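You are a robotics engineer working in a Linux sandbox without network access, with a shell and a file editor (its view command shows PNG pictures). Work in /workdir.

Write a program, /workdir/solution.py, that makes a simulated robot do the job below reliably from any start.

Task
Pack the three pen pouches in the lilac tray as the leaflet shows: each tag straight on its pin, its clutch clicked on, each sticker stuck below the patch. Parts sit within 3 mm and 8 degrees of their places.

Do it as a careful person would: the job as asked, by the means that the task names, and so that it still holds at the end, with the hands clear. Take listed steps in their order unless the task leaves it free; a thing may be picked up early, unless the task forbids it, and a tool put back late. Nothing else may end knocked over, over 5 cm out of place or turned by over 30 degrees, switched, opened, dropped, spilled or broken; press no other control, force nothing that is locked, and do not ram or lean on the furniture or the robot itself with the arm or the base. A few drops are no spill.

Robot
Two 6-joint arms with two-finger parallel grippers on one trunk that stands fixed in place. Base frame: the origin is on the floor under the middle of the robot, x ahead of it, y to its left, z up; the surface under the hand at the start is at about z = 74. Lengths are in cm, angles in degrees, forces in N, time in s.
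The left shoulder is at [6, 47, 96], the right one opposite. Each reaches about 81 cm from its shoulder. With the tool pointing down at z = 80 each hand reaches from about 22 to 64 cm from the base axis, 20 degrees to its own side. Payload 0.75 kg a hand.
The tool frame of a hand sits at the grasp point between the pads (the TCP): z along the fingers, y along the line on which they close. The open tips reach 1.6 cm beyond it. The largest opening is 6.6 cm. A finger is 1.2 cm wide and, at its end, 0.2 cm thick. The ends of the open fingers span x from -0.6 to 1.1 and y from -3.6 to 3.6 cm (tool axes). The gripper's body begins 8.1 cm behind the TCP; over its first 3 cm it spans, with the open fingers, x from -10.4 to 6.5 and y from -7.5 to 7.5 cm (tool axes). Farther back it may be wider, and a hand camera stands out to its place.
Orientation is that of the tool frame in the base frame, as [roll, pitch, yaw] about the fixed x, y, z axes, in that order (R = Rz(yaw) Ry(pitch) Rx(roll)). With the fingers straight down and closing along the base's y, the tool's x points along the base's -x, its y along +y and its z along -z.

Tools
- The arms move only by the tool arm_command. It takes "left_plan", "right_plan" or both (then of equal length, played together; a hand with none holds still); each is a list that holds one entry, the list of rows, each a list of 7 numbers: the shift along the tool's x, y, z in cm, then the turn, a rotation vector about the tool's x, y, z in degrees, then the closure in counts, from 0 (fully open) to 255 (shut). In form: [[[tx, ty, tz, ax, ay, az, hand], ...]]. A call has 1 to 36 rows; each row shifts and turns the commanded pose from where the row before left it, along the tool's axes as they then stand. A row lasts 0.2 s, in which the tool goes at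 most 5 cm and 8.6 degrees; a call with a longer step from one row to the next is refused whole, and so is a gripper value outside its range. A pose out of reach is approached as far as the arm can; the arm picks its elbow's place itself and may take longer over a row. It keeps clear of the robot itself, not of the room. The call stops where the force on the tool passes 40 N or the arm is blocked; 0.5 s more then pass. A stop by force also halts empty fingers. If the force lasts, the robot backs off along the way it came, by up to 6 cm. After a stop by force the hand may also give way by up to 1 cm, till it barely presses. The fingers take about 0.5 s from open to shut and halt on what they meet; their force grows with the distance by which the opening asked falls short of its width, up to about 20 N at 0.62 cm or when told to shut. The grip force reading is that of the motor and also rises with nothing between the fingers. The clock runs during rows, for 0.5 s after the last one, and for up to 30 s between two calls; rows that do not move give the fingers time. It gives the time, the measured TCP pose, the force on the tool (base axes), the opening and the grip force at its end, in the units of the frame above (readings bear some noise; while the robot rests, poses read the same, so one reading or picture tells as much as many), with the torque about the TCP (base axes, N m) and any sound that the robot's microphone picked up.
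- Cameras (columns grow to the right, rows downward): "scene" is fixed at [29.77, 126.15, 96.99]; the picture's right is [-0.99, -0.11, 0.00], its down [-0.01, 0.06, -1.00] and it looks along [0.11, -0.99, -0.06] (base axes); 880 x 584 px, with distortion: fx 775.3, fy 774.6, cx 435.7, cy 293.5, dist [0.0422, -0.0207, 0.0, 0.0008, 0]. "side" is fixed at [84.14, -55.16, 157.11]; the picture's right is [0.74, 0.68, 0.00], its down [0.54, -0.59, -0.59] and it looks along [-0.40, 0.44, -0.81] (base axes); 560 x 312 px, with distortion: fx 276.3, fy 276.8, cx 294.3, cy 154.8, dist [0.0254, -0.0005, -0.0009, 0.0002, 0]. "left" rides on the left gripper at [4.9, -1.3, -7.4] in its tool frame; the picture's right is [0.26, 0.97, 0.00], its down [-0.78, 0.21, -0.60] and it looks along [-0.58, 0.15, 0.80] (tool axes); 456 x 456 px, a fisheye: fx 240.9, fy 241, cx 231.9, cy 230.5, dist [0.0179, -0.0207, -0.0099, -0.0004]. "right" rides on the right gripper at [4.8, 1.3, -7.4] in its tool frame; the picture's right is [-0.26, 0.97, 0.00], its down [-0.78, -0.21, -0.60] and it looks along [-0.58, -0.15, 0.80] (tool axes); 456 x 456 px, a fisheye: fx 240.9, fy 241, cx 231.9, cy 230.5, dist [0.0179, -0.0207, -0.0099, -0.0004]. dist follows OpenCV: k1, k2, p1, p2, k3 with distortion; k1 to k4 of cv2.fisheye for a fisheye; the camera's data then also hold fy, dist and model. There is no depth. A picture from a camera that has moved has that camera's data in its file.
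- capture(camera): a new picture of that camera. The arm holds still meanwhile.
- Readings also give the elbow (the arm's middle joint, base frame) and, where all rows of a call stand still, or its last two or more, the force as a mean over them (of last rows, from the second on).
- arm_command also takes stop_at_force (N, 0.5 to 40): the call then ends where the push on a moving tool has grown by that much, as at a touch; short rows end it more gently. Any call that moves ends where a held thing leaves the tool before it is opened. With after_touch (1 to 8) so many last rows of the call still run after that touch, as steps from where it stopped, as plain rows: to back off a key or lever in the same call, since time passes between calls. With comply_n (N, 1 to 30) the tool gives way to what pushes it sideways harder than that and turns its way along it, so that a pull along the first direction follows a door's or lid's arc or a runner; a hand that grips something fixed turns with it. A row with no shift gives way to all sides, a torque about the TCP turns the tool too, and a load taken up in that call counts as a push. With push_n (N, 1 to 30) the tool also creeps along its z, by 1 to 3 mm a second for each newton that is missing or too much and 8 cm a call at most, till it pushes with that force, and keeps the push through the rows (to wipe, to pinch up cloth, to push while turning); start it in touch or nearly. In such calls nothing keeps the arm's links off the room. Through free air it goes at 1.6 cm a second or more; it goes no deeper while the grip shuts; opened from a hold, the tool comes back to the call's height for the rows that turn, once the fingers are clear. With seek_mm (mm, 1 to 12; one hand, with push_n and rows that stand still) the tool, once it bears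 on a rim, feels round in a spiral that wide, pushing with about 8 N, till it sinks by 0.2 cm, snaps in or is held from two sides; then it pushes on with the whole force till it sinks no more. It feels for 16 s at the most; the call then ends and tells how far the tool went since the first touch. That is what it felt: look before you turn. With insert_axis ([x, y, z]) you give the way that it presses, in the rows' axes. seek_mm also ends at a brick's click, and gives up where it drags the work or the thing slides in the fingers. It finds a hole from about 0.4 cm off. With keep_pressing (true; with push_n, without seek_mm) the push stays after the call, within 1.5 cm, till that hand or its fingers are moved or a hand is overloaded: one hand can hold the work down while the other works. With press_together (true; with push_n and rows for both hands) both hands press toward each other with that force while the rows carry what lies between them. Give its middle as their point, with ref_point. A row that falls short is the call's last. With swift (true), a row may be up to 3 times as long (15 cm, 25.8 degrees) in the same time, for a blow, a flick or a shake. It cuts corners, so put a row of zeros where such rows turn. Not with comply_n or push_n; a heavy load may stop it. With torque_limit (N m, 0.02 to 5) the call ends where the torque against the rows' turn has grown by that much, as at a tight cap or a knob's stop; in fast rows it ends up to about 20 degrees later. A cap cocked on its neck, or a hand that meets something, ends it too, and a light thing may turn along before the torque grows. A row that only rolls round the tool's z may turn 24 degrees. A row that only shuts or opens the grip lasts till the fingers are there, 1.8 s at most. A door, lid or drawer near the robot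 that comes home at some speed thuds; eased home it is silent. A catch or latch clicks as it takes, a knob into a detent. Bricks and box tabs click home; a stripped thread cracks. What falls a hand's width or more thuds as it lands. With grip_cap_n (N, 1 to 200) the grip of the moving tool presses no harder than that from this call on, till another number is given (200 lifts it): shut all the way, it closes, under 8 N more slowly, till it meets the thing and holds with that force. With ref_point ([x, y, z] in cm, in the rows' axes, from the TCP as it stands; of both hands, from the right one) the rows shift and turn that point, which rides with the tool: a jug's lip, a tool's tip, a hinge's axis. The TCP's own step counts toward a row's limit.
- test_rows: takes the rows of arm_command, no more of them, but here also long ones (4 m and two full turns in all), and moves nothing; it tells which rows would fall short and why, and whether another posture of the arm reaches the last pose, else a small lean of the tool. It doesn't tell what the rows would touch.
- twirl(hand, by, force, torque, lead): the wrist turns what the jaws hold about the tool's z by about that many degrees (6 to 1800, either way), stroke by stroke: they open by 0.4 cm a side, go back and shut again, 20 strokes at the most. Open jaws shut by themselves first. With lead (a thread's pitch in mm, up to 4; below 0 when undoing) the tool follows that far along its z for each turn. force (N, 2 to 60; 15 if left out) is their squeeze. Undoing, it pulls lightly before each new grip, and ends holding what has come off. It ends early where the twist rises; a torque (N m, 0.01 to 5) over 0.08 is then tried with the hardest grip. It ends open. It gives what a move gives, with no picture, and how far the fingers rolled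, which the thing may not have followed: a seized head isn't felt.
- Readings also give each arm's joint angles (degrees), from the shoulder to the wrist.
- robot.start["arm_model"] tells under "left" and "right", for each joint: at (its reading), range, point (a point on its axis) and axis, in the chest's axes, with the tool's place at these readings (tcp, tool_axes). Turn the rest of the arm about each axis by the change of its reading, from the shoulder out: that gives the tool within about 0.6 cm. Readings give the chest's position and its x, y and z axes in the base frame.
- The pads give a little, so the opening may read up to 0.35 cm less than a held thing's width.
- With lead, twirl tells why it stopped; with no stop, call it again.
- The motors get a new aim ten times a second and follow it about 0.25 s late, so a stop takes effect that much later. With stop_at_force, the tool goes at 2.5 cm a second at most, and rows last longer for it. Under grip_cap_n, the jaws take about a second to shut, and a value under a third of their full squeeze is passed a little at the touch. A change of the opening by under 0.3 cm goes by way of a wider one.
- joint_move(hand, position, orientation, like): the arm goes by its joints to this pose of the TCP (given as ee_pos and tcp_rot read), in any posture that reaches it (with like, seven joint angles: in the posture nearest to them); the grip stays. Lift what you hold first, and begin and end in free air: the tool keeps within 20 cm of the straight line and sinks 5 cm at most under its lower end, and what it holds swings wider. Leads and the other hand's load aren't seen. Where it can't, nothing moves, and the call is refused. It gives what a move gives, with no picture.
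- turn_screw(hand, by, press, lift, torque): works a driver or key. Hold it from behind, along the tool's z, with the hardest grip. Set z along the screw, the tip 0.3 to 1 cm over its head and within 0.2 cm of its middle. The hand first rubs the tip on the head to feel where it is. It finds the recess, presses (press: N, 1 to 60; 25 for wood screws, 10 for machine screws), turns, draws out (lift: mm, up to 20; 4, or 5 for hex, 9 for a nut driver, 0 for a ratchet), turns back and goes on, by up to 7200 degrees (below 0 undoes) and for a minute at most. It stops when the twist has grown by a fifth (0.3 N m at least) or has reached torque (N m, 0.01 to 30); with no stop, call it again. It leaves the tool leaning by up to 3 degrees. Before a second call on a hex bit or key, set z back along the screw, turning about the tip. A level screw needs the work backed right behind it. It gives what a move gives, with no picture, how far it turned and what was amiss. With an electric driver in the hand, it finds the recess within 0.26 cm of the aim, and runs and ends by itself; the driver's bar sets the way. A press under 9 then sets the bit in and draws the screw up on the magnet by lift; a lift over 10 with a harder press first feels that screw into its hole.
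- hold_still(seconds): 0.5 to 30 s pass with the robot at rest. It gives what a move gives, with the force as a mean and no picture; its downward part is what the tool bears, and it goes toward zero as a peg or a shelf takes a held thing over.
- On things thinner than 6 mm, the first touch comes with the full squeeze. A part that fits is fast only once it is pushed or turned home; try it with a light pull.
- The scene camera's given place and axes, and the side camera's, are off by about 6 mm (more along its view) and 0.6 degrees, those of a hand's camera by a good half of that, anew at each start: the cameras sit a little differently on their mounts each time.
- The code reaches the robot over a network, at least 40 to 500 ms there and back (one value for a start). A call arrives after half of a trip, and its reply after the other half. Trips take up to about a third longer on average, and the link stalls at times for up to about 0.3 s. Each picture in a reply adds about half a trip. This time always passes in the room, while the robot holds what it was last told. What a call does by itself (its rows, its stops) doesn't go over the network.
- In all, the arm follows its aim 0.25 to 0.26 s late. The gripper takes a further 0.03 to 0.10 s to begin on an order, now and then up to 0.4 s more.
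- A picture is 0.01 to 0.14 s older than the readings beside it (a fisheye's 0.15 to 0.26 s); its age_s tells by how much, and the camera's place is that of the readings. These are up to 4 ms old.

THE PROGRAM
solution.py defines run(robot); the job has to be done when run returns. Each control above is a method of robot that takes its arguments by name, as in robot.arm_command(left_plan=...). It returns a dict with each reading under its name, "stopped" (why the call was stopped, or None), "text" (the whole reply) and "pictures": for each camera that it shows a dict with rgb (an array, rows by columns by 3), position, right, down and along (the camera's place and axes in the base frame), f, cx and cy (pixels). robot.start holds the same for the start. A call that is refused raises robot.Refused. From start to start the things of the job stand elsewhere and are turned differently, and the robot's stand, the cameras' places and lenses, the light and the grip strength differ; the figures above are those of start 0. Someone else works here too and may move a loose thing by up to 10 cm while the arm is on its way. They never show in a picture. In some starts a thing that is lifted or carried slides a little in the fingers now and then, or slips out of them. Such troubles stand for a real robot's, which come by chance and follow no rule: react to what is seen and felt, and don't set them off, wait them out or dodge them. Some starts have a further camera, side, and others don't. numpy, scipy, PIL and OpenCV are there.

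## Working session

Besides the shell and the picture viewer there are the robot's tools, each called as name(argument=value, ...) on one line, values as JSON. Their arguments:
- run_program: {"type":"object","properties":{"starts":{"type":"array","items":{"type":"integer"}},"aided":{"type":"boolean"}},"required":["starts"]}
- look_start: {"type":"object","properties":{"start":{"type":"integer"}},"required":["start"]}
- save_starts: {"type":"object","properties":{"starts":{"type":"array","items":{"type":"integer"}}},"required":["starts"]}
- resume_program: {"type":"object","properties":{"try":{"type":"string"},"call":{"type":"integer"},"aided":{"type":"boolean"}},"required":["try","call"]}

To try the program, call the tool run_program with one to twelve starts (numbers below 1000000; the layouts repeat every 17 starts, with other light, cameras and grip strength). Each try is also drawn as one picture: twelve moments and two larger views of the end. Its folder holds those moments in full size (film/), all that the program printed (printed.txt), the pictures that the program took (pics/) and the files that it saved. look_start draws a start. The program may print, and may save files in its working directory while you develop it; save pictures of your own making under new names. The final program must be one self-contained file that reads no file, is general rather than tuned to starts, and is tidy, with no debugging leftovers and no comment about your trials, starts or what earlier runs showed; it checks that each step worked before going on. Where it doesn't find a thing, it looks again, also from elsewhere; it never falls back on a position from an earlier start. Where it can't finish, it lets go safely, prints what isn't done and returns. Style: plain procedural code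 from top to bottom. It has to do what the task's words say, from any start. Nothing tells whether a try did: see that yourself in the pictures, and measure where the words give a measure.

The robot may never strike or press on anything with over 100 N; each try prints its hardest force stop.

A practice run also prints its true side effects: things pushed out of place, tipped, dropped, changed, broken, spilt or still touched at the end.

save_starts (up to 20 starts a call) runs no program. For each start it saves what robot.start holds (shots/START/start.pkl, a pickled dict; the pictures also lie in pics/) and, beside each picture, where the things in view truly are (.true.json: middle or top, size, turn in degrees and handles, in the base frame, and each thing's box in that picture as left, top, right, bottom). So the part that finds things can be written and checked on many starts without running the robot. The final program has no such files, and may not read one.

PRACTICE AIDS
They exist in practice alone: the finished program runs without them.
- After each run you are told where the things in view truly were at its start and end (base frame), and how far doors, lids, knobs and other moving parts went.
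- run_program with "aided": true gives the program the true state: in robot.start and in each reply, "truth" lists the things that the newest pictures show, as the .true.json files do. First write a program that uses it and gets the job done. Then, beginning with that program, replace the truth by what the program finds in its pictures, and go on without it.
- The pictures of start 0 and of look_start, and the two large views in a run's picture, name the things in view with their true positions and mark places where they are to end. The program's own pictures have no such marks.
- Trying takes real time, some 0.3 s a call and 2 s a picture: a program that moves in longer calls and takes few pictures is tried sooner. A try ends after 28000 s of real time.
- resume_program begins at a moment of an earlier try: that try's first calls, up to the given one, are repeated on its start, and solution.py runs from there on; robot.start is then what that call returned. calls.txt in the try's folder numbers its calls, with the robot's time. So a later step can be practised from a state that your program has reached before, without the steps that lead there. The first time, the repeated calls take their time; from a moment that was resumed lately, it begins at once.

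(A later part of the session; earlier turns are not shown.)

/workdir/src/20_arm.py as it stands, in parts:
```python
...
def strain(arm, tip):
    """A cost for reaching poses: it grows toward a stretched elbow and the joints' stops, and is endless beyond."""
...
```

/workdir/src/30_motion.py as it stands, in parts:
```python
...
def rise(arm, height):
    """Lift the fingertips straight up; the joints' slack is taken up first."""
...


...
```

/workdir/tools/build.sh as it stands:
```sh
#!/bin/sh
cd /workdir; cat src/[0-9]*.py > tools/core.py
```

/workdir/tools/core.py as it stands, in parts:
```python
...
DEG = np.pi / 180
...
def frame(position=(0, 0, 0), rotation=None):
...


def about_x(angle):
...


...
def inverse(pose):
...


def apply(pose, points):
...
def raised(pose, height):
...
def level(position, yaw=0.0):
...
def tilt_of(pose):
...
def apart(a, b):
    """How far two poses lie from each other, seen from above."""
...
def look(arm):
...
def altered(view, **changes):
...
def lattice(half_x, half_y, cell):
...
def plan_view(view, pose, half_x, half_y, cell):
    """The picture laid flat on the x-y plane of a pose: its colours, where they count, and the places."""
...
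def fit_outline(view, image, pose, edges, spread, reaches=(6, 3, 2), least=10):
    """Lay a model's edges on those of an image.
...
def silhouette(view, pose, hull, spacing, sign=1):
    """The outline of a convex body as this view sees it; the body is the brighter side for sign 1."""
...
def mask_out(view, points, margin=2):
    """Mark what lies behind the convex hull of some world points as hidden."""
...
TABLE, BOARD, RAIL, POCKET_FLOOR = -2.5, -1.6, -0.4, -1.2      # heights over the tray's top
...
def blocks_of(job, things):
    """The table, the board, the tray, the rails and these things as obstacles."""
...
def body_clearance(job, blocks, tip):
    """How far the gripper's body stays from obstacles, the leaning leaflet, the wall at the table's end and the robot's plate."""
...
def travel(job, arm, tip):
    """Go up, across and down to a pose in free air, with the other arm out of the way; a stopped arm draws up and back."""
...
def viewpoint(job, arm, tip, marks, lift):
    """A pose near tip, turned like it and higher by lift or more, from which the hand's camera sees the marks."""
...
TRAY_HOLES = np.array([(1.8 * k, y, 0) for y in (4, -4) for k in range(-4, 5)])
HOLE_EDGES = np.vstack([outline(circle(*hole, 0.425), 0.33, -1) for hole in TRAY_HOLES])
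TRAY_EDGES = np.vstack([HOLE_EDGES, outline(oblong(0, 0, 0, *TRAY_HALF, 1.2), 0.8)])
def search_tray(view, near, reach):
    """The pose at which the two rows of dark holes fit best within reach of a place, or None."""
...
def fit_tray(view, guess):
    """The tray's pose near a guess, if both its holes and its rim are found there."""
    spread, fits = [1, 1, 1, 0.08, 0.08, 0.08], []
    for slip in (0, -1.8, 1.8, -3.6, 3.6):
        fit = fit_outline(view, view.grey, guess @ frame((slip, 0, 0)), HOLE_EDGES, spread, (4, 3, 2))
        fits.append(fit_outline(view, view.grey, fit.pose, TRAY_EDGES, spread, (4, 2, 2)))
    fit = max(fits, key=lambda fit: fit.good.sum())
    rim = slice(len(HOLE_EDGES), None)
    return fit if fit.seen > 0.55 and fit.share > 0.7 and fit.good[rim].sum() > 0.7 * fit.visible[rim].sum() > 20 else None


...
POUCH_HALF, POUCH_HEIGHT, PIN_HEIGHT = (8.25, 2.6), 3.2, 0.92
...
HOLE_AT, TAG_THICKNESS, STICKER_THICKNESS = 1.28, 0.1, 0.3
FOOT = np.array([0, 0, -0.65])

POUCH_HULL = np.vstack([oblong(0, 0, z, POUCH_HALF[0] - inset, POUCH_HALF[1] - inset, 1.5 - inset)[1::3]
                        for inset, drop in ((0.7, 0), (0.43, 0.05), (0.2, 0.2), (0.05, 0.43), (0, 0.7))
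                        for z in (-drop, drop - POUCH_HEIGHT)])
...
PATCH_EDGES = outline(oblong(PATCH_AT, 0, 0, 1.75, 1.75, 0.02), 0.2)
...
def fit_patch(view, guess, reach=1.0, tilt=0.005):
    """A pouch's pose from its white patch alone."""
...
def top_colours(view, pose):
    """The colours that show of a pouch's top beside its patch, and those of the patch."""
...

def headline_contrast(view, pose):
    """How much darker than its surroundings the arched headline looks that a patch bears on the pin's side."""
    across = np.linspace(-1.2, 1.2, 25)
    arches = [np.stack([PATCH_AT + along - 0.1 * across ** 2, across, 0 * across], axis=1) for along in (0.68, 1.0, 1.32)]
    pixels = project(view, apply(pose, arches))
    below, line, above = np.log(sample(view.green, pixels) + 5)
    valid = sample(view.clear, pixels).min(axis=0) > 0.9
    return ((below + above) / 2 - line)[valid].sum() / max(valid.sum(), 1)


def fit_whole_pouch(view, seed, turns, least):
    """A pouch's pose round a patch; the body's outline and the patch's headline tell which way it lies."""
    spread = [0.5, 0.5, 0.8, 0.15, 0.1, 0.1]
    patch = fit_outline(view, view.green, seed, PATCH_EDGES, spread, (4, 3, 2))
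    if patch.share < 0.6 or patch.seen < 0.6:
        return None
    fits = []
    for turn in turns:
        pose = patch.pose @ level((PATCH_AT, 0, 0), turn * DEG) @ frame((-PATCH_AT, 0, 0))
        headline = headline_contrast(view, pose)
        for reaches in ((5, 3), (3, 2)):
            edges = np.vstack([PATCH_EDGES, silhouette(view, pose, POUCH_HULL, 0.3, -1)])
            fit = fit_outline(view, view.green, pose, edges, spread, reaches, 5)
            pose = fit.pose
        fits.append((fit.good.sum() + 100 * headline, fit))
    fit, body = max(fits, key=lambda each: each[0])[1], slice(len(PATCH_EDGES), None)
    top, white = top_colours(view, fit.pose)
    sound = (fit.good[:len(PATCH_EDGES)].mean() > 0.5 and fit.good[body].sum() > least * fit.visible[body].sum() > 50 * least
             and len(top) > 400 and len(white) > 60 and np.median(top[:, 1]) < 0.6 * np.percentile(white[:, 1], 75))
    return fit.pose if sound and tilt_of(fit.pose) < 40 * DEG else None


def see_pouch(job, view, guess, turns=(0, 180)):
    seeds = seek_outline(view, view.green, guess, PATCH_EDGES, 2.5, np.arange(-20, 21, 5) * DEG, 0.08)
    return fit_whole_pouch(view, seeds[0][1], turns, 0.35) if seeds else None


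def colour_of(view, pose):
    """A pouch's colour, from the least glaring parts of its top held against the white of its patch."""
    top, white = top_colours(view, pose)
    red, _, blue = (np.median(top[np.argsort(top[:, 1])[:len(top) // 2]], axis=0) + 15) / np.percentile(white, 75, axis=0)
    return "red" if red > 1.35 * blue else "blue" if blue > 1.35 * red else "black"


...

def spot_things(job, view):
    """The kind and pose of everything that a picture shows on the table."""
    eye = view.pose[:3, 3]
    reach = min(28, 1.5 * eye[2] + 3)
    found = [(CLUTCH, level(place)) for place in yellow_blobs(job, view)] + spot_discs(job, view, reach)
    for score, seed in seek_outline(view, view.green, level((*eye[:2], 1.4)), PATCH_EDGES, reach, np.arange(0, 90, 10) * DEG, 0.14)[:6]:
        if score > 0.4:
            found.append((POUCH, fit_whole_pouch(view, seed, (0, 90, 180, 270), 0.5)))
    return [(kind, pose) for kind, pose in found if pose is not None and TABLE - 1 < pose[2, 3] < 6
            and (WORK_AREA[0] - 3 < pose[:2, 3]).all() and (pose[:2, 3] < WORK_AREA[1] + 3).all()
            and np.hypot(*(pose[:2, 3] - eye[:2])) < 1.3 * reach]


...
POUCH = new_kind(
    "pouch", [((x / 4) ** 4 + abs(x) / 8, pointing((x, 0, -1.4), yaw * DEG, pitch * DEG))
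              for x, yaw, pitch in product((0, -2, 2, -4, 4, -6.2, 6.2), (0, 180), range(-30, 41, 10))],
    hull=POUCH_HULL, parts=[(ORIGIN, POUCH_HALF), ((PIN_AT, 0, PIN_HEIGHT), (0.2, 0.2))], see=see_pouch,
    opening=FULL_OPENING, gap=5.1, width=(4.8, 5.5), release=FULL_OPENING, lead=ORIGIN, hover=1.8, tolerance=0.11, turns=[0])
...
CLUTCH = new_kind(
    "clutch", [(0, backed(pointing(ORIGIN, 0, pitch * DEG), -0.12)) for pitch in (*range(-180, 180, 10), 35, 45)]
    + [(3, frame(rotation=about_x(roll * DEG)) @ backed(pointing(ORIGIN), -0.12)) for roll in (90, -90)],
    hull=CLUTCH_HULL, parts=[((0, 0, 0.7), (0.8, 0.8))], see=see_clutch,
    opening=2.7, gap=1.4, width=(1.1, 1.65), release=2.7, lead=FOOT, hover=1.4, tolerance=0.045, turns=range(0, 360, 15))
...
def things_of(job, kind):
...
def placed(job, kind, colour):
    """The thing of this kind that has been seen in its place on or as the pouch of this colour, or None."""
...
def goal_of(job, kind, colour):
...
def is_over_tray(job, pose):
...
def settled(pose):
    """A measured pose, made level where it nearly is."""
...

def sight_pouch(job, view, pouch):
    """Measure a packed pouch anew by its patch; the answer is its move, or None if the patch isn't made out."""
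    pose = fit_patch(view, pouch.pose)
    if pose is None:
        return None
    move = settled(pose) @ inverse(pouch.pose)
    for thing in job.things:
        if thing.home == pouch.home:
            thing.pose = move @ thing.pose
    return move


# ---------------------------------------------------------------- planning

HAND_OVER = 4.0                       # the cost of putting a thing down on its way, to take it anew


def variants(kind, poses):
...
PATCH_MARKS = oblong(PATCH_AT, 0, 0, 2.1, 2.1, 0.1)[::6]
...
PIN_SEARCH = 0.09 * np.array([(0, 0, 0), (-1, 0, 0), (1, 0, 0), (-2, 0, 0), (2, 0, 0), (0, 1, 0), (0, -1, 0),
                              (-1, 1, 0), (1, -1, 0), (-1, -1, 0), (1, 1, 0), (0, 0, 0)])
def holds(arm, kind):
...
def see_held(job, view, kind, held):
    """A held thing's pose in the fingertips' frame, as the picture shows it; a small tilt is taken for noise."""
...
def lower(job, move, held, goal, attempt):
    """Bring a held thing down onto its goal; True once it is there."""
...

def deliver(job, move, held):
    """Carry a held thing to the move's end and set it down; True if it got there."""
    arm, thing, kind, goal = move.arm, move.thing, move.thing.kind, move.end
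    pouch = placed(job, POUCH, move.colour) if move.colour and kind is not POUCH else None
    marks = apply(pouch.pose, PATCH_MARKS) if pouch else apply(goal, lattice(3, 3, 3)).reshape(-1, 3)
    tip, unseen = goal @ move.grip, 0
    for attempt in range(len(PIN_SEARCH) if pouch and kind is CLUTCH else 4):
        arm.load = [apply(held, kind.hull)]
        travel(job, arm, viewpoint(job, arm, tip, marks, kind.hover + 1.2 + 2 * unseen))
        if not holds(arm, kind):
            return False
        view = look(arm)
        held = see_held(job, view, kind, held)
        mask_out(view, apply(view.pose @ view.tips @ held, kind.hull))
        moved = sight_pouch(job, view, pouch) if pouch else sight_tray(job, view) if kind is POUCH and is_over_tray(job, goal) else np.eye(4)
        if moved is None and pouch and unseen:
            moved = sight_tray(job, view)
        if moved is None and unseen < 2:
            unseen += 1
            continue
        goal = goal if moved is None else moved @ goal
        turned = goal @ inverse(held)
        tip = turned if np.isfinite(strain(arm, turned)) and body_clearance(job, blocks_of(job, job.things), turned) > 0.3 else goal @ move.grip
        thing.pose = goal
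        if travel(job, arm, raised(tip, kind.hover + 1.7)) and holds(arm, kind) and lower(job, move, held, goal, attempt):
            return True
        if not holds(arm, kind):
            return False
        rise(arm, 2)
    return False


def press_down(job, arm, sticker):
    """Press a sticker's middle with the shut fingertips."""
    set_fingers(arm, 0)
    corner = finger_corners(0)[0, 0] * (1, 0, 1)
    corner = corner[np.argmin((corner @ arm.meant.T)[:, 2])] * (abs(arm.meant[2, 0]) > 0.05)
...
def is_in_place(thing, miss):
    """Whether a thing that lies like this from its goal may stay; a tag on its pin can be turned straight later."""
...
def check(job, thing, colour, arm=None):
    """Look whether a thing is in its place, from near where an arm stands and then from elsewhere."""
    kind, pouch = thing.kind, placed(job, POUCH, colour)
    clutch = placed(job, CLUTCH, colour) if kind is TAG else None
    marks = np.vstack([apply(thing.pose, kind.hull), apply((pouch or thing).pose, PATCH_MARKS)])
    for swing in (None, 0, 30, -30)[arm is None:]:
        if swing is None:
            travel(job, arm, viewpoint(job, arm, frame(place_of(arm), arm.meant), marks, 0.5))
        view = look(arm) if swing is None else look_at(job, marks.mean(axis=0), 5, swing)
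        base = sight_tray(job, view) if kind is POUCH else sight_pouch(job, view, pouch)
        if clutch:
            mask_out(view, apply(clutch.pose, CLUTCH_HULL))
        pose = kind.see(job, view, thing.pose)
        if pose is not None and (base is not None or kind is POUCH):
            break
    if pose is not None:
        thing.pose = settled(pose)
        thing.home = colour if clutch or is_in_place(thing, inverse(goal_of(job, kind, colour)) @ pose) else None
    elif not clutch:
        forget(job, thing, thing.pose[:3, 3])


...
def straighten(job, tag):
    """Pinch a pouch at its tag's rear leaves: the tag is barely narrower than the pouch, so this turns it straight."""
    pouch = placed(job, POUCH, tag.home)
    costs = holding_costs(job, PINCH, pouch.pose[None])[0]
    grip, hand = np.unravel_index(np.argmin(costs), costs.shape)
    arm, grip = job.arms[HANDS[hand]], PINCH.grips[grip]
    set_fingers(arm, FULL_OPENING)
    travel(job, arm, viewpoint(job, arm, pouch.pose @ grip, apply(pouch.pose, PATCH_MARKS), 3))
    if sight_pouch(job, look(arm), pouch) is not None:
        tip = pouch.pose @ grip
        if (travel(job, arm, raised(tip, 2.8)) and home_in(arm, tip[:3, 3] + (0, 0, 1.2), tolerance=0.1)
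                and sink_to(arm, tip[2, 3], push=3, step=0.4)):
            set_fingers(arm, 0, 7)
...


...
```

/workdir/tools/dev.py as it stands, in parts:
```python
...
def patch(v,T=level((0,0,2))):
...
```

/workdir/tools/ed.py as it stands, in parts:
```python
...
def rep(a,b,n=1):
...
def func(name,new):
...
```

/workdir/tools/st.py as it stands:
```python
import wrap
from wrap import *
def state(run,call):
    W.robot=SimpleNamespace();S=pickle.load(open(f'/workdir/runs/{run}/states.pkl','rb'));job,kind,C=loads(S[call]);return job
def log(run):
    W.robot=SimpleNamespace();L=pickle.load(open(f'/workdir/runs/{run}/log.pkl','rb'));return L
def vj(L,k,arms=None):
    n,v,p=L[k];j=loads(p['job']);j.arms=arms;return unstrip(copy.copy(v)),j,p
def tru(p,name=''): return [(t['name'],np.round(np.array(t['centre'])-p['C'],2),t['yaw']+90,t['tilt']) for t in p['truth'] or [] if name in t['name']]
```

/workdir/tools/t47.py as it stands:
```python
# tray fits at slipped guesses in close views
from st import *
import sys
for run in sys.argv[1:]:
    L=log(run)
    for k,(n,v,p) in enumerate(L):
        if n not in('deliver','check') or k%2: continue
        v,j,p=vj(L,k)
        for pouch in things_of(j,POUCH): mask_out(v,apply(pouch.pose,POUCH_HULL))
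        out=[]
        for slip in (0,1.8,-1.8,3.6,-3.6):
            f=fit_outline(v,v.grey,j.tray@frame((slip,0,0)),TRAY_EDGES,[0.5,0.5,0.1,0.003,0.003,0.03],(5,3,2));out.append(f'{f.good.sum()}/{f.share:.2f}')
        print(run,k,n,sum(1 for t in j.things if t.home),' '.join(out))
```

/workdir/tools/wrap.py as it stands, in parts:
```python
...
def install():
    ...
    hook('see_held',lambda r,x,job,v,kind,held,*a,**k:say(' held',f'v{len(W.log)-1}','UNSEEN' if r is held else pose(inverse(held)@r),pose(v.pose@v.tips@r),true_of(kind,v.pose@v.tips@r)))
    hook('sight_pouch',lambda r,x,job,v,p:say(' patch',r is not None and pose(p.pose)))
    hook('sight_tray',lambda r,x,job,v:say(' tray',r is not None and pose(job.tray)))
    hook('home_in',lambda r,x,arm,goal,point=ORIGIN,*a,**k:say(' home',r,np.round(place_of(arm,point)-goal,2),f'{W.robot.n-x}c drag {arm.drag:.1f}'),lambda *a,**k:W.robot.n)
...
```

```bash
cd /workdir/tools; timeout 300 python t47.py 053_start204 053_start205 053_start207 2>&1 | cut -c5- | head -75
```

```text
start204 28 deliver 0 73/0.78 73/0.74 61/0.67 75/0.74 48/0.63
start204 30 deliver 0 84/0.78 86/0.77 74/0.71 86/0.75 58/0.62
start204 32 check 0 137/0.98 119/0.79 120/0.94 110/0.70 111/0.95
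start204 34 deliver 1 88/0.57 80/0.51 72/0.51 77/0.46 62/0.49
start204 40 check 2 96/0.96 79/0.75 77/0.90 75/0.69 69/0.93
start204 42 deliver 3 63/0.89 63/0.66 44/0.85 63/0.56 35/0.88
start204 44 deliver 3 71/0.85 60/0.59 48/0.84 60/0.52 41/0.91
start204 46 check 3 90/1.00 65/0.61 55/0.92 68/0.56 43/0.90
start204 48 deliver 4 107/0.87 46/0.30 79/0.84 40/0.24 69/0.91
start204 50 check 4 142/0.95 115/0.67 103/0.87 106/0.58 85/0.86
start204 52 deliver 5 53/0.90 44/0.54 31/0.82 45/0.49 29/0.91
start204 54 check 5 101/1.00 28/0.24 65/0.93 74/0.57 56/0.95
start204 56 deliver 6 64/0.89 46/0.51 30/0.68 49/0.46 19/0.66
start204 58 deliver 7 110/0.94 98/0.73 89/0.91 102/0.69 79/0.91
start204 60 deliver 8 73/1.00 64/0.85 62/0.94 56/0.73 57/0.95
start204 62 check 9 166/0.94 128/0.67 117/0.84 115/0.62 101/0.85
start204 76 check 12 113/0.96 86/0.70 84/0.89 76/0.58 73/0.89
start204 78 check 12 125/0.99 104/0.69 91/0.94 107/0.66 74/0.94
start204 80 check 12 176/0.99 124/0.76 133/0.74 111/0.73 122/0.67
start205 30 check 0 126/0.98 106/0.77 105/0.91 94/0.66 95/0.91
start205 32 deliver 1 115/0.70 108/0.60 97/0.65 100/0.55 88/0.67
start205 38 deliver 2 55/0.73 54/0.72 47/0.70 54/0.69 38/0.66
start205 46 deliver 4 17/0.11 53/0.32 46/0.44 18/0.10 28/0.33
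start205 52 check 4 131/0.85 162/0.91 111/0.92 140/0.75 93/0.91
start205 54 check 4 140/0.92 167/0.95 122/0.95 151/0.81 105/0.95
start205 58 deliver 5 86/0.72 125/0.98 70/0.69 91/0.68 62/0.72
start205 62 check 5 91/0.79 119/0.97 81/0.89 93/0.73 71/0.89
start205 64 check 5 107/0.88 130/0.96 91/0.93 118/0.81 74/0.91
start205 66 deliver 6 70/0.86 93/0.88 55/0.92 89/0.72 38/0.90
start205 68 deliver 6 85/0.77 115/0.91 70/0.90 100/0.70 51/0.89
start205 70 deliver 6 88/0.81 117/0.92 71/0.91 100/0.70 52/0.91
start205 72 deliver 6 87/0.79 115/0.91 70/0.90 100/0.70 51/0.89
start205 74 deliver 6 88/0.81 118/0.92 71/0.90 101/0.70 53/0.90
start205 76 deliver 6 88/0.80 120/0.92 72/0.91 105/0.73 55/0.92
start205 78 deliver 6 64/0.77 78/1.00 59/0.58 64/0.82 49/0.45
start205 80 deliver 6 72/0.84 81/0.72 59/0.86 83/0.65 48/0.91
start205 82 deliver 6 80/0.88 92/0.75 66/0.90 91/0.65 50/0.91
start205 84 deliver 6 79/0.86 94/0.78 64/0.90 91/0.65 48/0.91
start205 86 deliver 6 79/0.86 94/0.78 67/0.92 91/0.66 50/0.93
start205 88 deliver 6 81/0.87 98/0.80 66/0.90 93/0.67 50/0.93
start205 90 deliver 6 85/0.86 101/0.80 71/0.91 97/0.68 52/0.91
start205 92 deliver 6 0/0.00 0/0.00 0/0.00 0/0.00 0/0.00
start205 94 deliver 6 36/0.82 46/0.77 28/0.90 44/0.65 20/0.91
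start205 96 deliver 6 52/0.70 73/0.86 43/0.88 61/0.65 34/0.92
start205 98 deliver 6 47/0.71 66/0.81 38/0.90 62/0.64 30/0.94
start205 100 deliver 6 45/0.70 66/0.84 36/0.92 60/0.62 28/0.90
start205 102 deliver 6 48/0.74 67/0.84 37/0.90 61/0.64 29/0.94
start205 104 deliver 6 47/0.75 68/0.83 38/0.90 60/0.61 30/0.94
start205 106 deliver 6 0/0.00 0/0.00 0/0.00 0/0.00 0/0.00
start205 108 deliver 6 68/0.89 78/0.80 58/0.92 77/0.71 47/0.92
start205 110 deliver 6 79/0.90 89/0.79 68/0.94 88/0.69 56/0.93
start207 30 check 0 125/0.99 105/0.80 106/0.93 99/0.70 94/0.91
start207 32 deliver 1 73/0.51 79/0.52 69/0.53 67/0.41 61/0.52
start207 36 check 2 94/0.98 74/0.73 74/0.86 64/0.62 64/0.86
start207 38 deliver 3 32/0.94 30/0.65 21/0.84 33/0.52 13/0.81
start207 40 check 3 29/0.97 26/0.48 17/0.85 26/0.38 12/0.92
start207 42 deliver 4 52/0.87 43/0.49 30/0.71 53/0.50 23/0.74
start207 44 check 4 60/0.97 50/0.53 44/0.88 56/0.50 36/0.92
start207 46 deliver 5 8/0.10 19/0.17 4/0.07 19/0.16 1/0.02
start207 48 check 5 7/0.08 17/0.17 4/0.07 18/0.16 3/0.06
start207 50 deliver 6 9/0.30 7/0.17 9/0.35 11/0.22 8/0.36
start207 52 deliver 7 7/0.12 17/0.26 4/0.09 14/0.16 1/0.03
start207 60 check 9 16/0.23 9/0.08 13/0.22 21/0.17 13/0.26
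start207 62 check 9 16/0.23 5/0.05 23/0.32 19/0.18 11/0.22
start207 66 deliver 9 29/0.30 11/0.15 10/0.09 8/0.17 10/0.08
start207 68 check 9 13/0.10 10/0.09 7/0.07 13/0.10 5/0.05
start207 70 deliver 10 9/0.10 6/0.07 10/0.09 12/0.22 4/0.03
start207 72 check 10 7/0.06 5/0.04 13/0.12 17/0.15 16/0.14
start207 76 deliver 11 30/0.53 5/0.09 13/0.18 20/0.54 7/0.09
start207 78 check 11 14/0.14 12/0.12 15/0.16 16/0.19 17/0.16
start207 80 check 12 10/0.10 16/0.13 7/0.09 12/0.09 3/0.05
start207 82 check 12 9/0.08 17/0.14 8/0.06 13/0.13 19/0.14
start207 84 check 12 14/0.10 12/0.07 11/0.09 22/0.13 8/0.07
```

```bash
cd /workdir; cat tools/ed.py; cat > /tmp/e1.py <<'EOF'
import sys; sys.path.insert(0,'/workdir/tools')
from ed import *
func('sight_tray','''def shift_tray(job, move):
    job.tray = move @ job.tray
    for thing in job.things:
        if thing.home:
            thing.pose = move @ thing.pose


def sight_tray(job, view):
    """Measure the tray anew, as it may have been moved; False if it isn't made out.  Its rows of holes also fit a hole or two off."""
    view = altered(view, clear=view.clear.copy())
    for pouch in things_of(job, POUCH):
        mask_out(view, apply(pouch.pose, POUCH_HULL))
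    spread, reaches = [0.5, 0.5, 0.1, 0.003, 0.003, 0.03], (5, 3, 2)
    fit = fit_outline(view, view.grey, job.tray, TRAY_EDGES, spread, reaches)
    rivals = [fit_outline(view, view.grey, fit.pose @ frame((slip, 0, 0)), TRAY_EDGES, spread, reaches) for slip in TRAY_SLIPS]
    fit = max([fit] + [rival for rival in rivals if rival.good.sum() > 1.12 * fit.good.sum() + 3], key=lambda fit: fit.good.sum())
    if fit.share < 0.7 or fit.good.sum() < 30:
        guess = search_tray(view, job.tray[:3, 3], 12)
        fit = None if guess is None else fit_tray(view, guess)
    if fit:
        shift_tray(job, settled(fit.pose) @ inverse(job.tray))
    return bool(fit)
''')
func('sight_pouch','''def sight_pouch(job, view, pouch):
    """Measure a packed pouch anew by its patch, if need be after its tray; False if the patch isn't made out."""
    pose = fit_patch(view, pouch.pose)
    if pose is None:
        pose = fit_patch(view, pouch.pose, 3.0)
    if pose is None and sight_tray(job, view):
        pose = fit_patch(view, pouch.pose)
    if pose is None:
        return False
    if apart(pose, pouch.pose) > 0.8:
        shift_tray(job, settled(pose) @ inverse(pouch.pose))
    move = settled(pose) @ inverse(pouch.pose)
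    for thing in job.things:
        if thing.home == pouch.home:
            thing.pose = move @ thing.pose
    return True
''')
rep('''HOLE_EDGES = np''','''TRAY_SLIPS = (-1.8, 1.8, -3.6, 3.6)
HOLE_EDGES = np''')
rep("for slip in (0, -1.8, 1.8, -3.6, 3.6):","for slip in (0, *TRAY_SLIPS):")
func('deliver','''def deliver(job, move, held):
    """Carry a held thing to the move's end and set it down; True if it got there.

    An end in the tray is aimed at only once the tray or the pouch has been seen from near by.
    """
    arm, thing, kind, goal = move.arm, move.thing, move.thing.kind, move.end
    pouch = placed(job, POUCH, move.colour) if move.colour and kind is not POUCH else None
    in_tray = bool(pouch) or kind is POUCH and is_over_tray(job, goal)
    tip, aims, unseen = goal @ move.grip, len(PIN_SEARCH) if pouch and kind is CLUTCH else 3, 0
    for attempt in range(aims):
        for extra in (0, 2, 6, 12, 1, 4):
            marks = apply(pouch.pose, PATCH_MARKS) if pouch else apply(goal, lattice(3, 3, 3)).reshape(-1, 3)
            arm.load = [apply(held, kind.hull)]
            travel(job, arm, viewpoint(job, arm, tip, marks, kind.hover + 1.2 + extra))
            if not holds(arm, kind):
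                return False
            view, before = look(arm), pouch.pose if pouch else job.tray
            held = see_held(job, view, kind, held)
            mask_out(view, apply(view.pose @ view.tips @ held, kind.hull))
            seen = not in_tray or (sight_pouch(job, view, pouch) if pouch else sight_tray(job, view))
            moved = (pouch.pose if pouch else job.tray) @ inverse(before)
            goal, tip = moved @ goal, moved @ tip
            if seen and extra < 10:
                break
        else:
            return False
        turned = goal @ inverse(held)
        tip = turned if np.isfinite(strain(arm, turned)) and body_clearance(job, blocks_of(job, job.things), turned) > 0.3 else goal @ move.grip
        thing.pose = goal
        if travel(job, arm, raised(tip, kind.hover + 1.7)) and holds(arm, kind) and lower(job, move, held, goal, attempt):
            return True
        if not holds(arm, kind):
            return False
        rise(arm, 2)
    return False
''')
rep("tip, aims, unseen = goal @ move.grip, len(PIN_SEARCH) if pouch and kind is CLUTCH else 3, 0\n    for attempt in range(aims):","tip = goal @ move.grip\n    for attempt in range(len(PIN_SEARCH) if pouch and kind is CLUTCH else 4):")
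rep('''        base = sight_tray(job, view) if kind is POUCH else sight_pouch(job, view, pouch)
''','''        seen = sight_tray(job, view) if kind is POUCH else sight_pouch(job, view, pouch)
''')
rep('''        if pose is not None and (base is not None or kind is POUCH):
            break
    if pose is not None:
        thing.pose = settled(pose)
        thing.home = colour if clutch or is_in_place(thing, inverse(goal_of(job, kind, colour)) @ pose) else None
''','''        if pose is not None and seen:
            break
    if pose is not None:
        thing.pose = settled(pose)
        thing.home = colour if clutch or seen and is_in_place(thing, inverse(goal_of(job, kind, colour)) @ pose) else None
''')
rep("    if sight_pouch(job, look(arm), pouch) is not None:","    if sight_pouch(job, look(arm), pouch):")
EOF
python /tmp/e1.py; sed -i "s/say(' patch',r is not None and pose(p.pose))/say(' patch',r and pose(p.pose))/; s/say(' tray',r is not None and pose(job.tray))/say(' tray',r and pose(job.tray))/" tools/wrap.py; sh tools/build.sh; grep -h " tray " runs/053_start20[478]/trace.txt | head -30
```

```text
import glob
def rep(a,b,n=1):
    hits=[f for f in glob.glob('/workdir/src/*.py') if a in open(f).read()]
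    assert len(hits)==1,(len(hits),a[:70])
    s=open(hits[0]).read();assert s.count(a)==n,(s.count(a),a[:70]);open(hits[0],'w').write(s.replace(a,b))
def func(name,new):
    import re
    for f in glob.glob('/workdir/src/*.py'):
        s=open(f).read();m=re.search(r'^def '+name+r'\(.*?(?=^\S|\Z)',s,re.S|re.M)
        if m:
            old=m.group(0);tail=old[len(old.rstrip('\n')):]
            open(f,'w').write(s[:m.start()]+(new.strip('\n')+tail if new.strip() else '')+s[m.end():]);return
    raise KeyError(name)
71  tray (-0.01,-0.02,0.02 y0 t0)
96  tray (-0.04,-0.09,0.02 y0 t0)
106  tray (-0.03,-0.12,0.03 y0 t0)
118  tray (-0.03,-0.05,0.01 y-0 t0)
132  tray (-0.01,-0.05,0.02 y-0 t0)
145  tray (-0.01,-0.01,0.05 y-0 t0)
161  tray (0.01,-0.01,-0.02 y0 t0)
176  tray (0.02,-0.03,0.03 y0 t0)
67  tray (0.01,0.02,-0.02 y0 t0)
92  tray (-0.01,-0.01,-0.01 y0 t0)
104  tray (-0.01,-0.03,0.00 y-0 t0)
117  tray (0.02,0.04,-0.00 y0 t0)
129  tray (0.03,0.02,0.01 y-0 t0)
141  tray (0.02,0.01,-0.06 y-0 t0)
155  tray (0.01,-0.01,-0.06 y-0 t0)
98  tray (-0.02,-0.01,-0.03 y0 t0)
123  tray (-0.05,-0.02,-0.02 y0 t0)
137  tray (-0.04,-0.00,-0.00 y-0 t0)
150  tray (-0.03,0.04,0.01 y0 t0)
164  tray (-0.01,0.01,0.00 y-0 t0)
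178  tray (-0.03,0.02,-0.05 y-0 t0)
192  tray (-0.02,0.01,-0.04 y-0 t0)
```

```bash
cd /workdir; grep -n "" runs/053_start206/trace.txt | sed -n '22,50p' | cut -c1-170; python tools/lg.py 053_start206 35,36,39,40
```

```text
22:110  tray (-0.02,0.02,0.01 y0 t0)
23:110  CHECK v30 pouch red True (0.00,-0.06,0.01 y1 t0) T(0.0,-8.1,0.9 y1 t0)
24:110 MOVE pouch left 1 (11.63,25.42,1.66 y12 t8) y12p22 > blue y0p30
25:113  seen v31 True (11.79,25.51,1.47 y11 t7) T(11.6,25.4,0.4 y12 t7)
26:117  home True [ 0.16 -0.01  0.28] 3c drag 3.5
27:119  reached True [ 0.03 -0.    0.16] F -0.0
28:121  picked (-0.11,0.00,-0.19 y0 t0) 5.12
29:123  held v32 (-0.16,0.02,0.06 y0 t0) (-0.14,4.24,6.37 y0 t1) T(-0.1,4.2,5.2 y-1 t0)
30:123  tray (0.01,0.03,0.00 y-0 t0)
31:127  home True [-0.1   0.03  0.05] 3c drag 2.9
32:133  lowered True [-0.09 -0.03  0.02] [-3.17  5.33  2.54]
33:137  tray (0.01,0.02,0.01 y-0 t0)
34:137  CHECK v33 pouch blue True (-0.12,-0.04,0.02 y-0 t0) T(-0.1,0.0,0.9 y0 t0)
35:137 MOVE pouch left 1 (-11.38,25.97,1.65 y-176 t0) y-176p10 > black y-0p10
36:140  seen v34 True (-11.41,25.91,1.64 y-176 t0) T(-11.3,26.0,0.5 y-176 t0)
37:143  home True [ 0.04 -0.03  0.14] 2c drag 3.3
38:145  reached True [ 0.05 -0.09  0.13] F -0.3
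39:147  picked (0.01,0.00,-0.05 y0 t0) 5.11
40:148   !! stopped in row 19 (left hand): the held thing left the tool; the commanded  None ['travel', 'go', 'follow']
41:150  FORGET pouch
42:173 search red(0,-8) blue(-0,-0)
43:173 MOVE pouch none
44:197 search red(0,-8) blue(-0,-0)
45:197 MOVE pouch none
46:221 search red(0,-8) blue(-0,-0)
47:221 MOVE pouch none
48:245 search red(0,-8) blue(-0,-0)
49:245 MOVE pouch none
50:269 search red(0,-8) blue(-0,-0)
```

View /workdir/v/a.png

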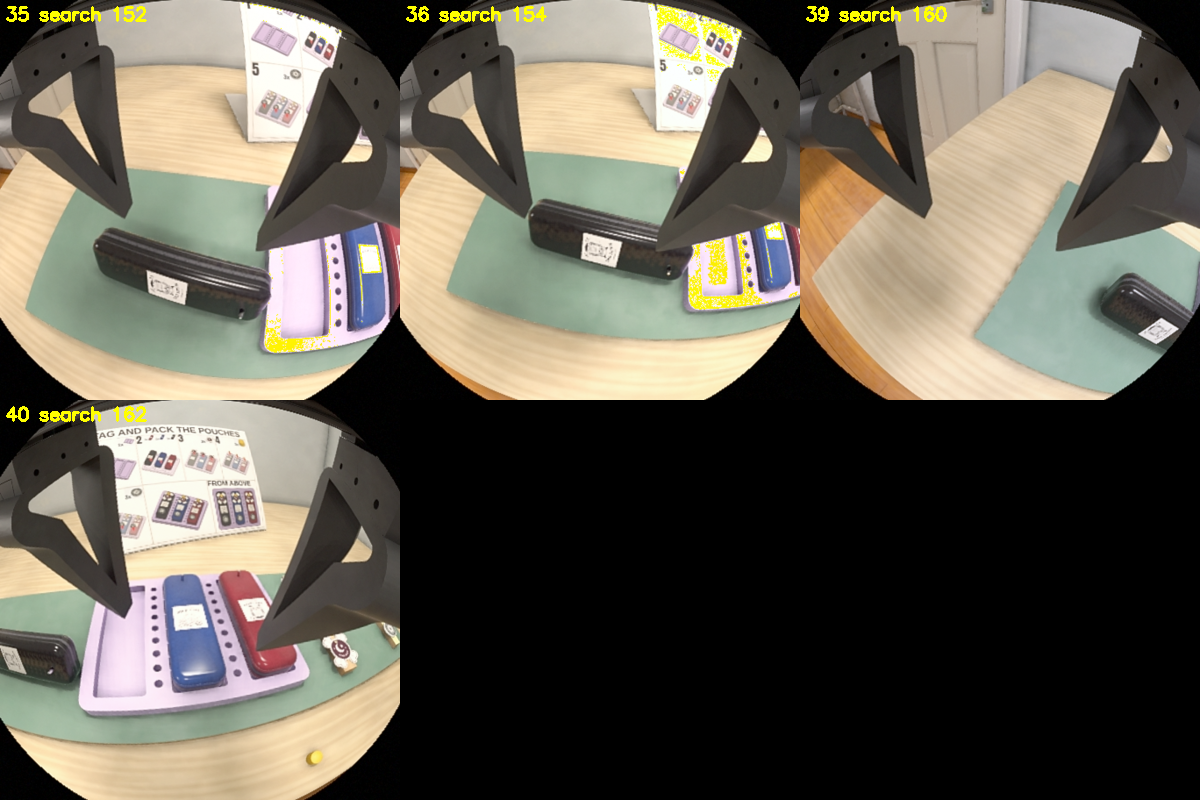

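```bash
cd /workdir; cat > /tmp/e2.py <<'EOF'
import sys; sys.path.insert(0,'/workdir/tools')
from ed import *
rep('''def headline_contrast(''','''def bears_patch(view, pose):
    top, white = top_colours(view, pose)
    return len(top) > 400 and len(white) > 60 and np.median(top[:, 1]) < 0.6 * np.percentile(white[:, 1], 75)


def headline_contrast(''')
rep('''    top, white = top_colours(view, fit.pose)
    sound = (fit.good[:len(PATCH_EDGES)].mean() > 0.5 and fit.good[body].sum() > least * fit.visible[body].sum() > 50 * least
             and len(top) > 400 and len(white) > 60 and np.median(top[:, 1]) < 0.6 * np.percentile(white[:, 1], 75))
    return fit.pose if sound and tilt_of(fit.pose) < 40 * DEG else None
''','''    sound = fit.good[:len(PATCH_EDGES)].mean() > 0.5 and fit.good[body].sum() > least * fit.visible[body].sum() > 50 * least
    return fit.pose if sound and bears_patch(view, fit.pose) and tilt_of(fit.pose) < 45 * DEG else None


def is_fallen(pose):
    return tilt_of(pose) > 60 * DEG


def facing(view, pose):
    """The cosine of the angle from which the camera sees a thing's top."""
    eye = apply(inverse(pose), view.pose[:3, 3])
    return eye[2] / np.linalg.norm(eye)


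def fit_fallen_pouch(view, pose):
    """The pose of a pouch on its side, from its outline; the patch, or its absence, tells which face is the top."""
    for reaches in ((16, 10), (8, 5), (3, 2)):
        edges = silhouette(view, pose, POUCH_HULL, 0.3, -1)
        fit = fit_outline(view, view.green, pose, edges, [1.5, 0.5, 1.5, 0.02, 0.15, 0.05], reaches, 5)
        pose = fit.pose
    if fit.share < 0.6 or fit.seen < 0.6:
        return None
    for face in (pose, pose @ TURNED_OVER):
        if facing(view, face) > 0.3 and len(top_colours(view, face)[1]) > 200:
            return face if bears_patch(view, face) else face @ TURNED_OVER
    return pose
''')
rep('''def see_pouch(job, view, guess, turns=(0, 180)):
''','''def see_pouch(job, view, guess, turns=(0, 180)):
    if is_fallen(guess):
        return fit_fallen_pouch(view, guess)
''')
rep('''    """A pouch's colour, from the least glaring parts of its top held against the white of its patch."""
''','''    """An upright pouch's colour, from the least glaring parts of its top held against the white of its patch."""
    if is_fallen(pose):
        return None
''')
rep('''FOOT = np.array([0, 0, -0.65])
''','''FOOT = np.array([0, 0, -0.65])
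TURNED_OVER = frame((0, 0, -POUCH_HEIGHT), about_x(np.pi))
''')
rep('''def spot_things(job, view):''','''def spot_fallen_pouches(view, reach, upright):
    """The pouches that lie on their sides and show a face: dark bars that aren't upright pouches."""
    view, cell, found = altered(view, clear=view.clear.copy()), 0.25, []
    for pose in upright:
        mask_out(view, apply(pose, POUCH_HULL), 4)
    rgb, valid, places = plan_view(view, level((*view.pose[:2, 3], BOARD + POUCH_HALF[1])), reach, reach, cell)
    dark = np.uint8(valid & (rgb[..., 1] < 0.55 * np.median(rgb[valid, 1])))
    for contour in cv2.findContours(cv2.morphologyEx(dark, cv2.MORPH_CLOSE, np.ones((9, 9))), cv2.RETR_EXTERNAL, cv2.CHAIN_APPROX_NONE)[0]:
        middle, sides, angle = cv2.minAreaRect(np.float32(places[contour[:, 0, 1], contour[:, 0, 0], :2]))
        if 14 < max(sides) < 22 and 3 < min(sides) < 11:
            bar = level((*middle, places[0, 0, 2]), (angle + 90 * (sides[0] < sides[1])) * DEG)
            seed = max((raised(np.eye(4), 0) @ bar @ frame(rotation=about_x(roll * DEG)) @ frame((0, 0, POUCH_HEIGHT / 2)) for roll in (90, -90)),
                       key=lambda seed: facing(view, seed))
            if facing(view, seed) > 0.4 and len(top_colours(view, seed)[1]) > 250:
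                found.append((POUCH, fit_fallen_pouch(view, seed)))
    return found


def spot_things(job, view):''')
rep("raised(np.eye(4), 0) @ bar @","bar @")
rep('''            found.append((POUCH, fit_whole_pouch(view, seed, (0, 90, 180, 270), 0.5)))
''','''            found.append((POUCH, fit_whole_pouch(view, seed, (0, 90, 180, 270), 0.5)))
    pouches = [pose for kind, pose in found if kind is POUCH and pose is not None] + [pouch.pose for pouch in things_of(job, POUCH)]
    found += spot_fallen_pouches(view, reach, pouches)
''')
EOF
python /tmp/e2.py; sh tools/build.sh; cat > tools/t48.py <<'EOF'
# fallen pouches in logged views
from st import *
import sys
for run in sys.argv[1:]:
    L=log(run);n0=0
    for k,(n,v,p) in enumerate(L):
        if n not in('search','find_again','look_closely'): continue
        v,j,p=vj(L,k);n0+=1
        eye=v.pose[:3,3];reach=min(28,1.5*eye[2]+3)
        up=[t.pose for t in things_of(j,POUCH)] if run.endswith('206') else []
        for _,T in spot_fallen_pouches(v,reach,up):
            if T is None:
                if run.endswith('206'): print(run,k,None)
                continue
            c=apply(T,(0,0,-1.6));t=min(tru(p,'pouch'),key=lambda t:np.linalg.norm(t[1]-c))
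            print(run,k,n,np.round(c,2),'top',np.round(T[:3,2],2),f'facing {facing(v,T):.2f}',t)
    print(run,n0)
EOF
cd tools; python t48.py 053_start206 053_start204 053_start207 053_start208 051_start113
```

```text
053_start206 34 None
053_start206 47 None
053_start206 51 None
053_start206 55 None
053_start206 80 None
053_start206 84 None
053_start206 88 None
053_start206 75
053_start204 23 search [  3.67 -25.4   -6.71] top [ 0.17 -0.98  0.08] facing -0.79 ('blue pen pouch', array([-0.8, 18. ,  0.5]), -1.0, 0)
053_start204 24
053_start207 30
053_start208 24 search [-2.78 58.84  3.58] top [ 0.09  1.   -0.  ] facing -0.75 ('red pen pouch', array([ 4.7, 38. ,  0.5]), 186.0, 0)
053_start208 52 find_again [ -3.06 -12.41   2.22] top [ 0.22 -0.97 -0.04] facing 0.45 ('red pen pouch', array([-0.1, -8.1,  0.9]), 0.0, 0)
053_start208 27
051_start113 60
```

```bash
cd /workdir/tools; cat > t49.py <<'EOF'
from st import *
L=log('053_start206');ims=[]
for k in (35,36,47,51,55,59):
    v,j,p=vj(L,k);eye=v.pose[:3,3];reach=min(28,1.5*eye[2]+3)
    for t in things_of(j,POUCH): mask_out(v,apply(t.pose,POUCH_HULL),4)
    rgb, valid, places = plan_view(v, level((*v.pose[:2, 3], BOARD + POUCH_HALF[1])), reach, reach, .25)
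    dark = np.uint8(valid & (rgb[..., 1] < 0.55 * np.median(rgb[valid, 1])))
    d=cv2.morphologyEx(dark, cv2.MORPH_CLOSE, np.ones((9, 9)))
    for c in cv2.findContours(d, cv2.RETR_EXTERNAL, cv2.CHAIN_APPROX_NONE)[0]:
        m,s,a=cv2.minAreaRect(np.float32(places[c[:,0,1],c[:,0,0],:2]))
        if max(s)>8: print(k,np.round(eye),np.round(m,1),np.round(s,1),round(a),tru(p,'black'))
    im=np.uint8(np.clip(rgb*valid[...,None],0,255));im[d>0,0]=255;ims.append(cv2.resize(im[::-1,::-1,::-1],(300,300)))
cv2.imwrite('../v/a.png',np.vstack([np.hstack(ims[:3]),np.hstack(ims[3:])]))
EOF
python t49.py
```

```text
35 [-9. 18. 20.] [-3.4  5.6] [1.8 9.8] 90 [('black pen pouch', array([-4.1, 21.1,  1.3]), 263.0, 68)]
35 [-9. 18. 20.] [-4.4 21.1] [18.5  9.5] 86 [('black pen pouch', array([-4.1, 21.1,  1.3]), 263.0, 68)]
36 [-13.  21.  20.] [-3.9 21. ] [18.   7.4] 78 [('black pen pouch', array([-4.1, 21.1,  1.3]), 263.0, 68)]
36 [-13.  21.  20.] [-6.4  4.6] [11.2  8. ] 90 [('black pen pouch', array([-4.1, 21.1,  1.3]), 263.0, 68)]
47 [-12.  25.  20.] [1.4 6.1] [10.   2.7] 5 [('black pen pouch', array([-4.1, 21.1,  1.3]), 263.0, 68)]
47 [-12.  25.  20.] [-0.2 20.4] [17.9 15.4] 86 [('black pen pouch', array([-4.1, 21.1,  1.3]), 263.0, 68)]
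47 [-12.  25.  20.] [-24.2  14.8] [18.2  6. ] 90 [('black pen pouch', array([-4.1, 21.1,  1.3]), 263.0, 68)]
51 [-12.   8.  20.] [-0.3  7.2] [ 6.5 14.8] 90 [('black pen pouch', array([-4.1, 21.1,  1.3]), 263.0, 68)]
51 [-12.   8.  20.] [-10.3   1.1] [17.8  0.2] 90 [('black pen pouch', array([-4.1, 21.1,  1.3]), 263.0, 68)]
51 [-12.   8.  20.] [ -1.8 -16.3] [17.2  4.5] 0 [('black pen pouch', array([-4.1, 21.1,  1.3]), 263.0, 68)]
51 [-12.   8.  20.] [-25.9  -1.3] [13.   9.5] 90 [('black pen pouch', array([-4.1, 21.1,  1.3]), 263.0, 68)]
55 [-12. -38.  21.] [ -2.4 -21.1] [ 4. 15.] 90 [('black pen pouch', array([-4.1, 21.1,  1.3]), 263.0, 68)]
55 [-12. -38.  21.] [-22.2 -49.9] [14.   1.5] 90 [('black pen pouch', array([-4.1, 21.1,  1.3]), 263.0, 68)]
59 [ 1. 24. 20.] [ 1.7 29.2] [14.8  8.5] 45 [('black pen pouch', array([-4.1, 21.1,  1.3]), 263.0, 68)]
59 [ 1. 24. 20.] [3.1 6.1] [9.5 2.2] 2 [('black pen pouch', array([-4.1, 21.1,  1.3]), 263.0, 68)]
59 [ 1. 24. 20.] [ 2.1 13.6] [ 5.  11.8] 65 [('black pen pouch', array([-4.1, 21.1,  1.3]), 263.0, 68)]
```

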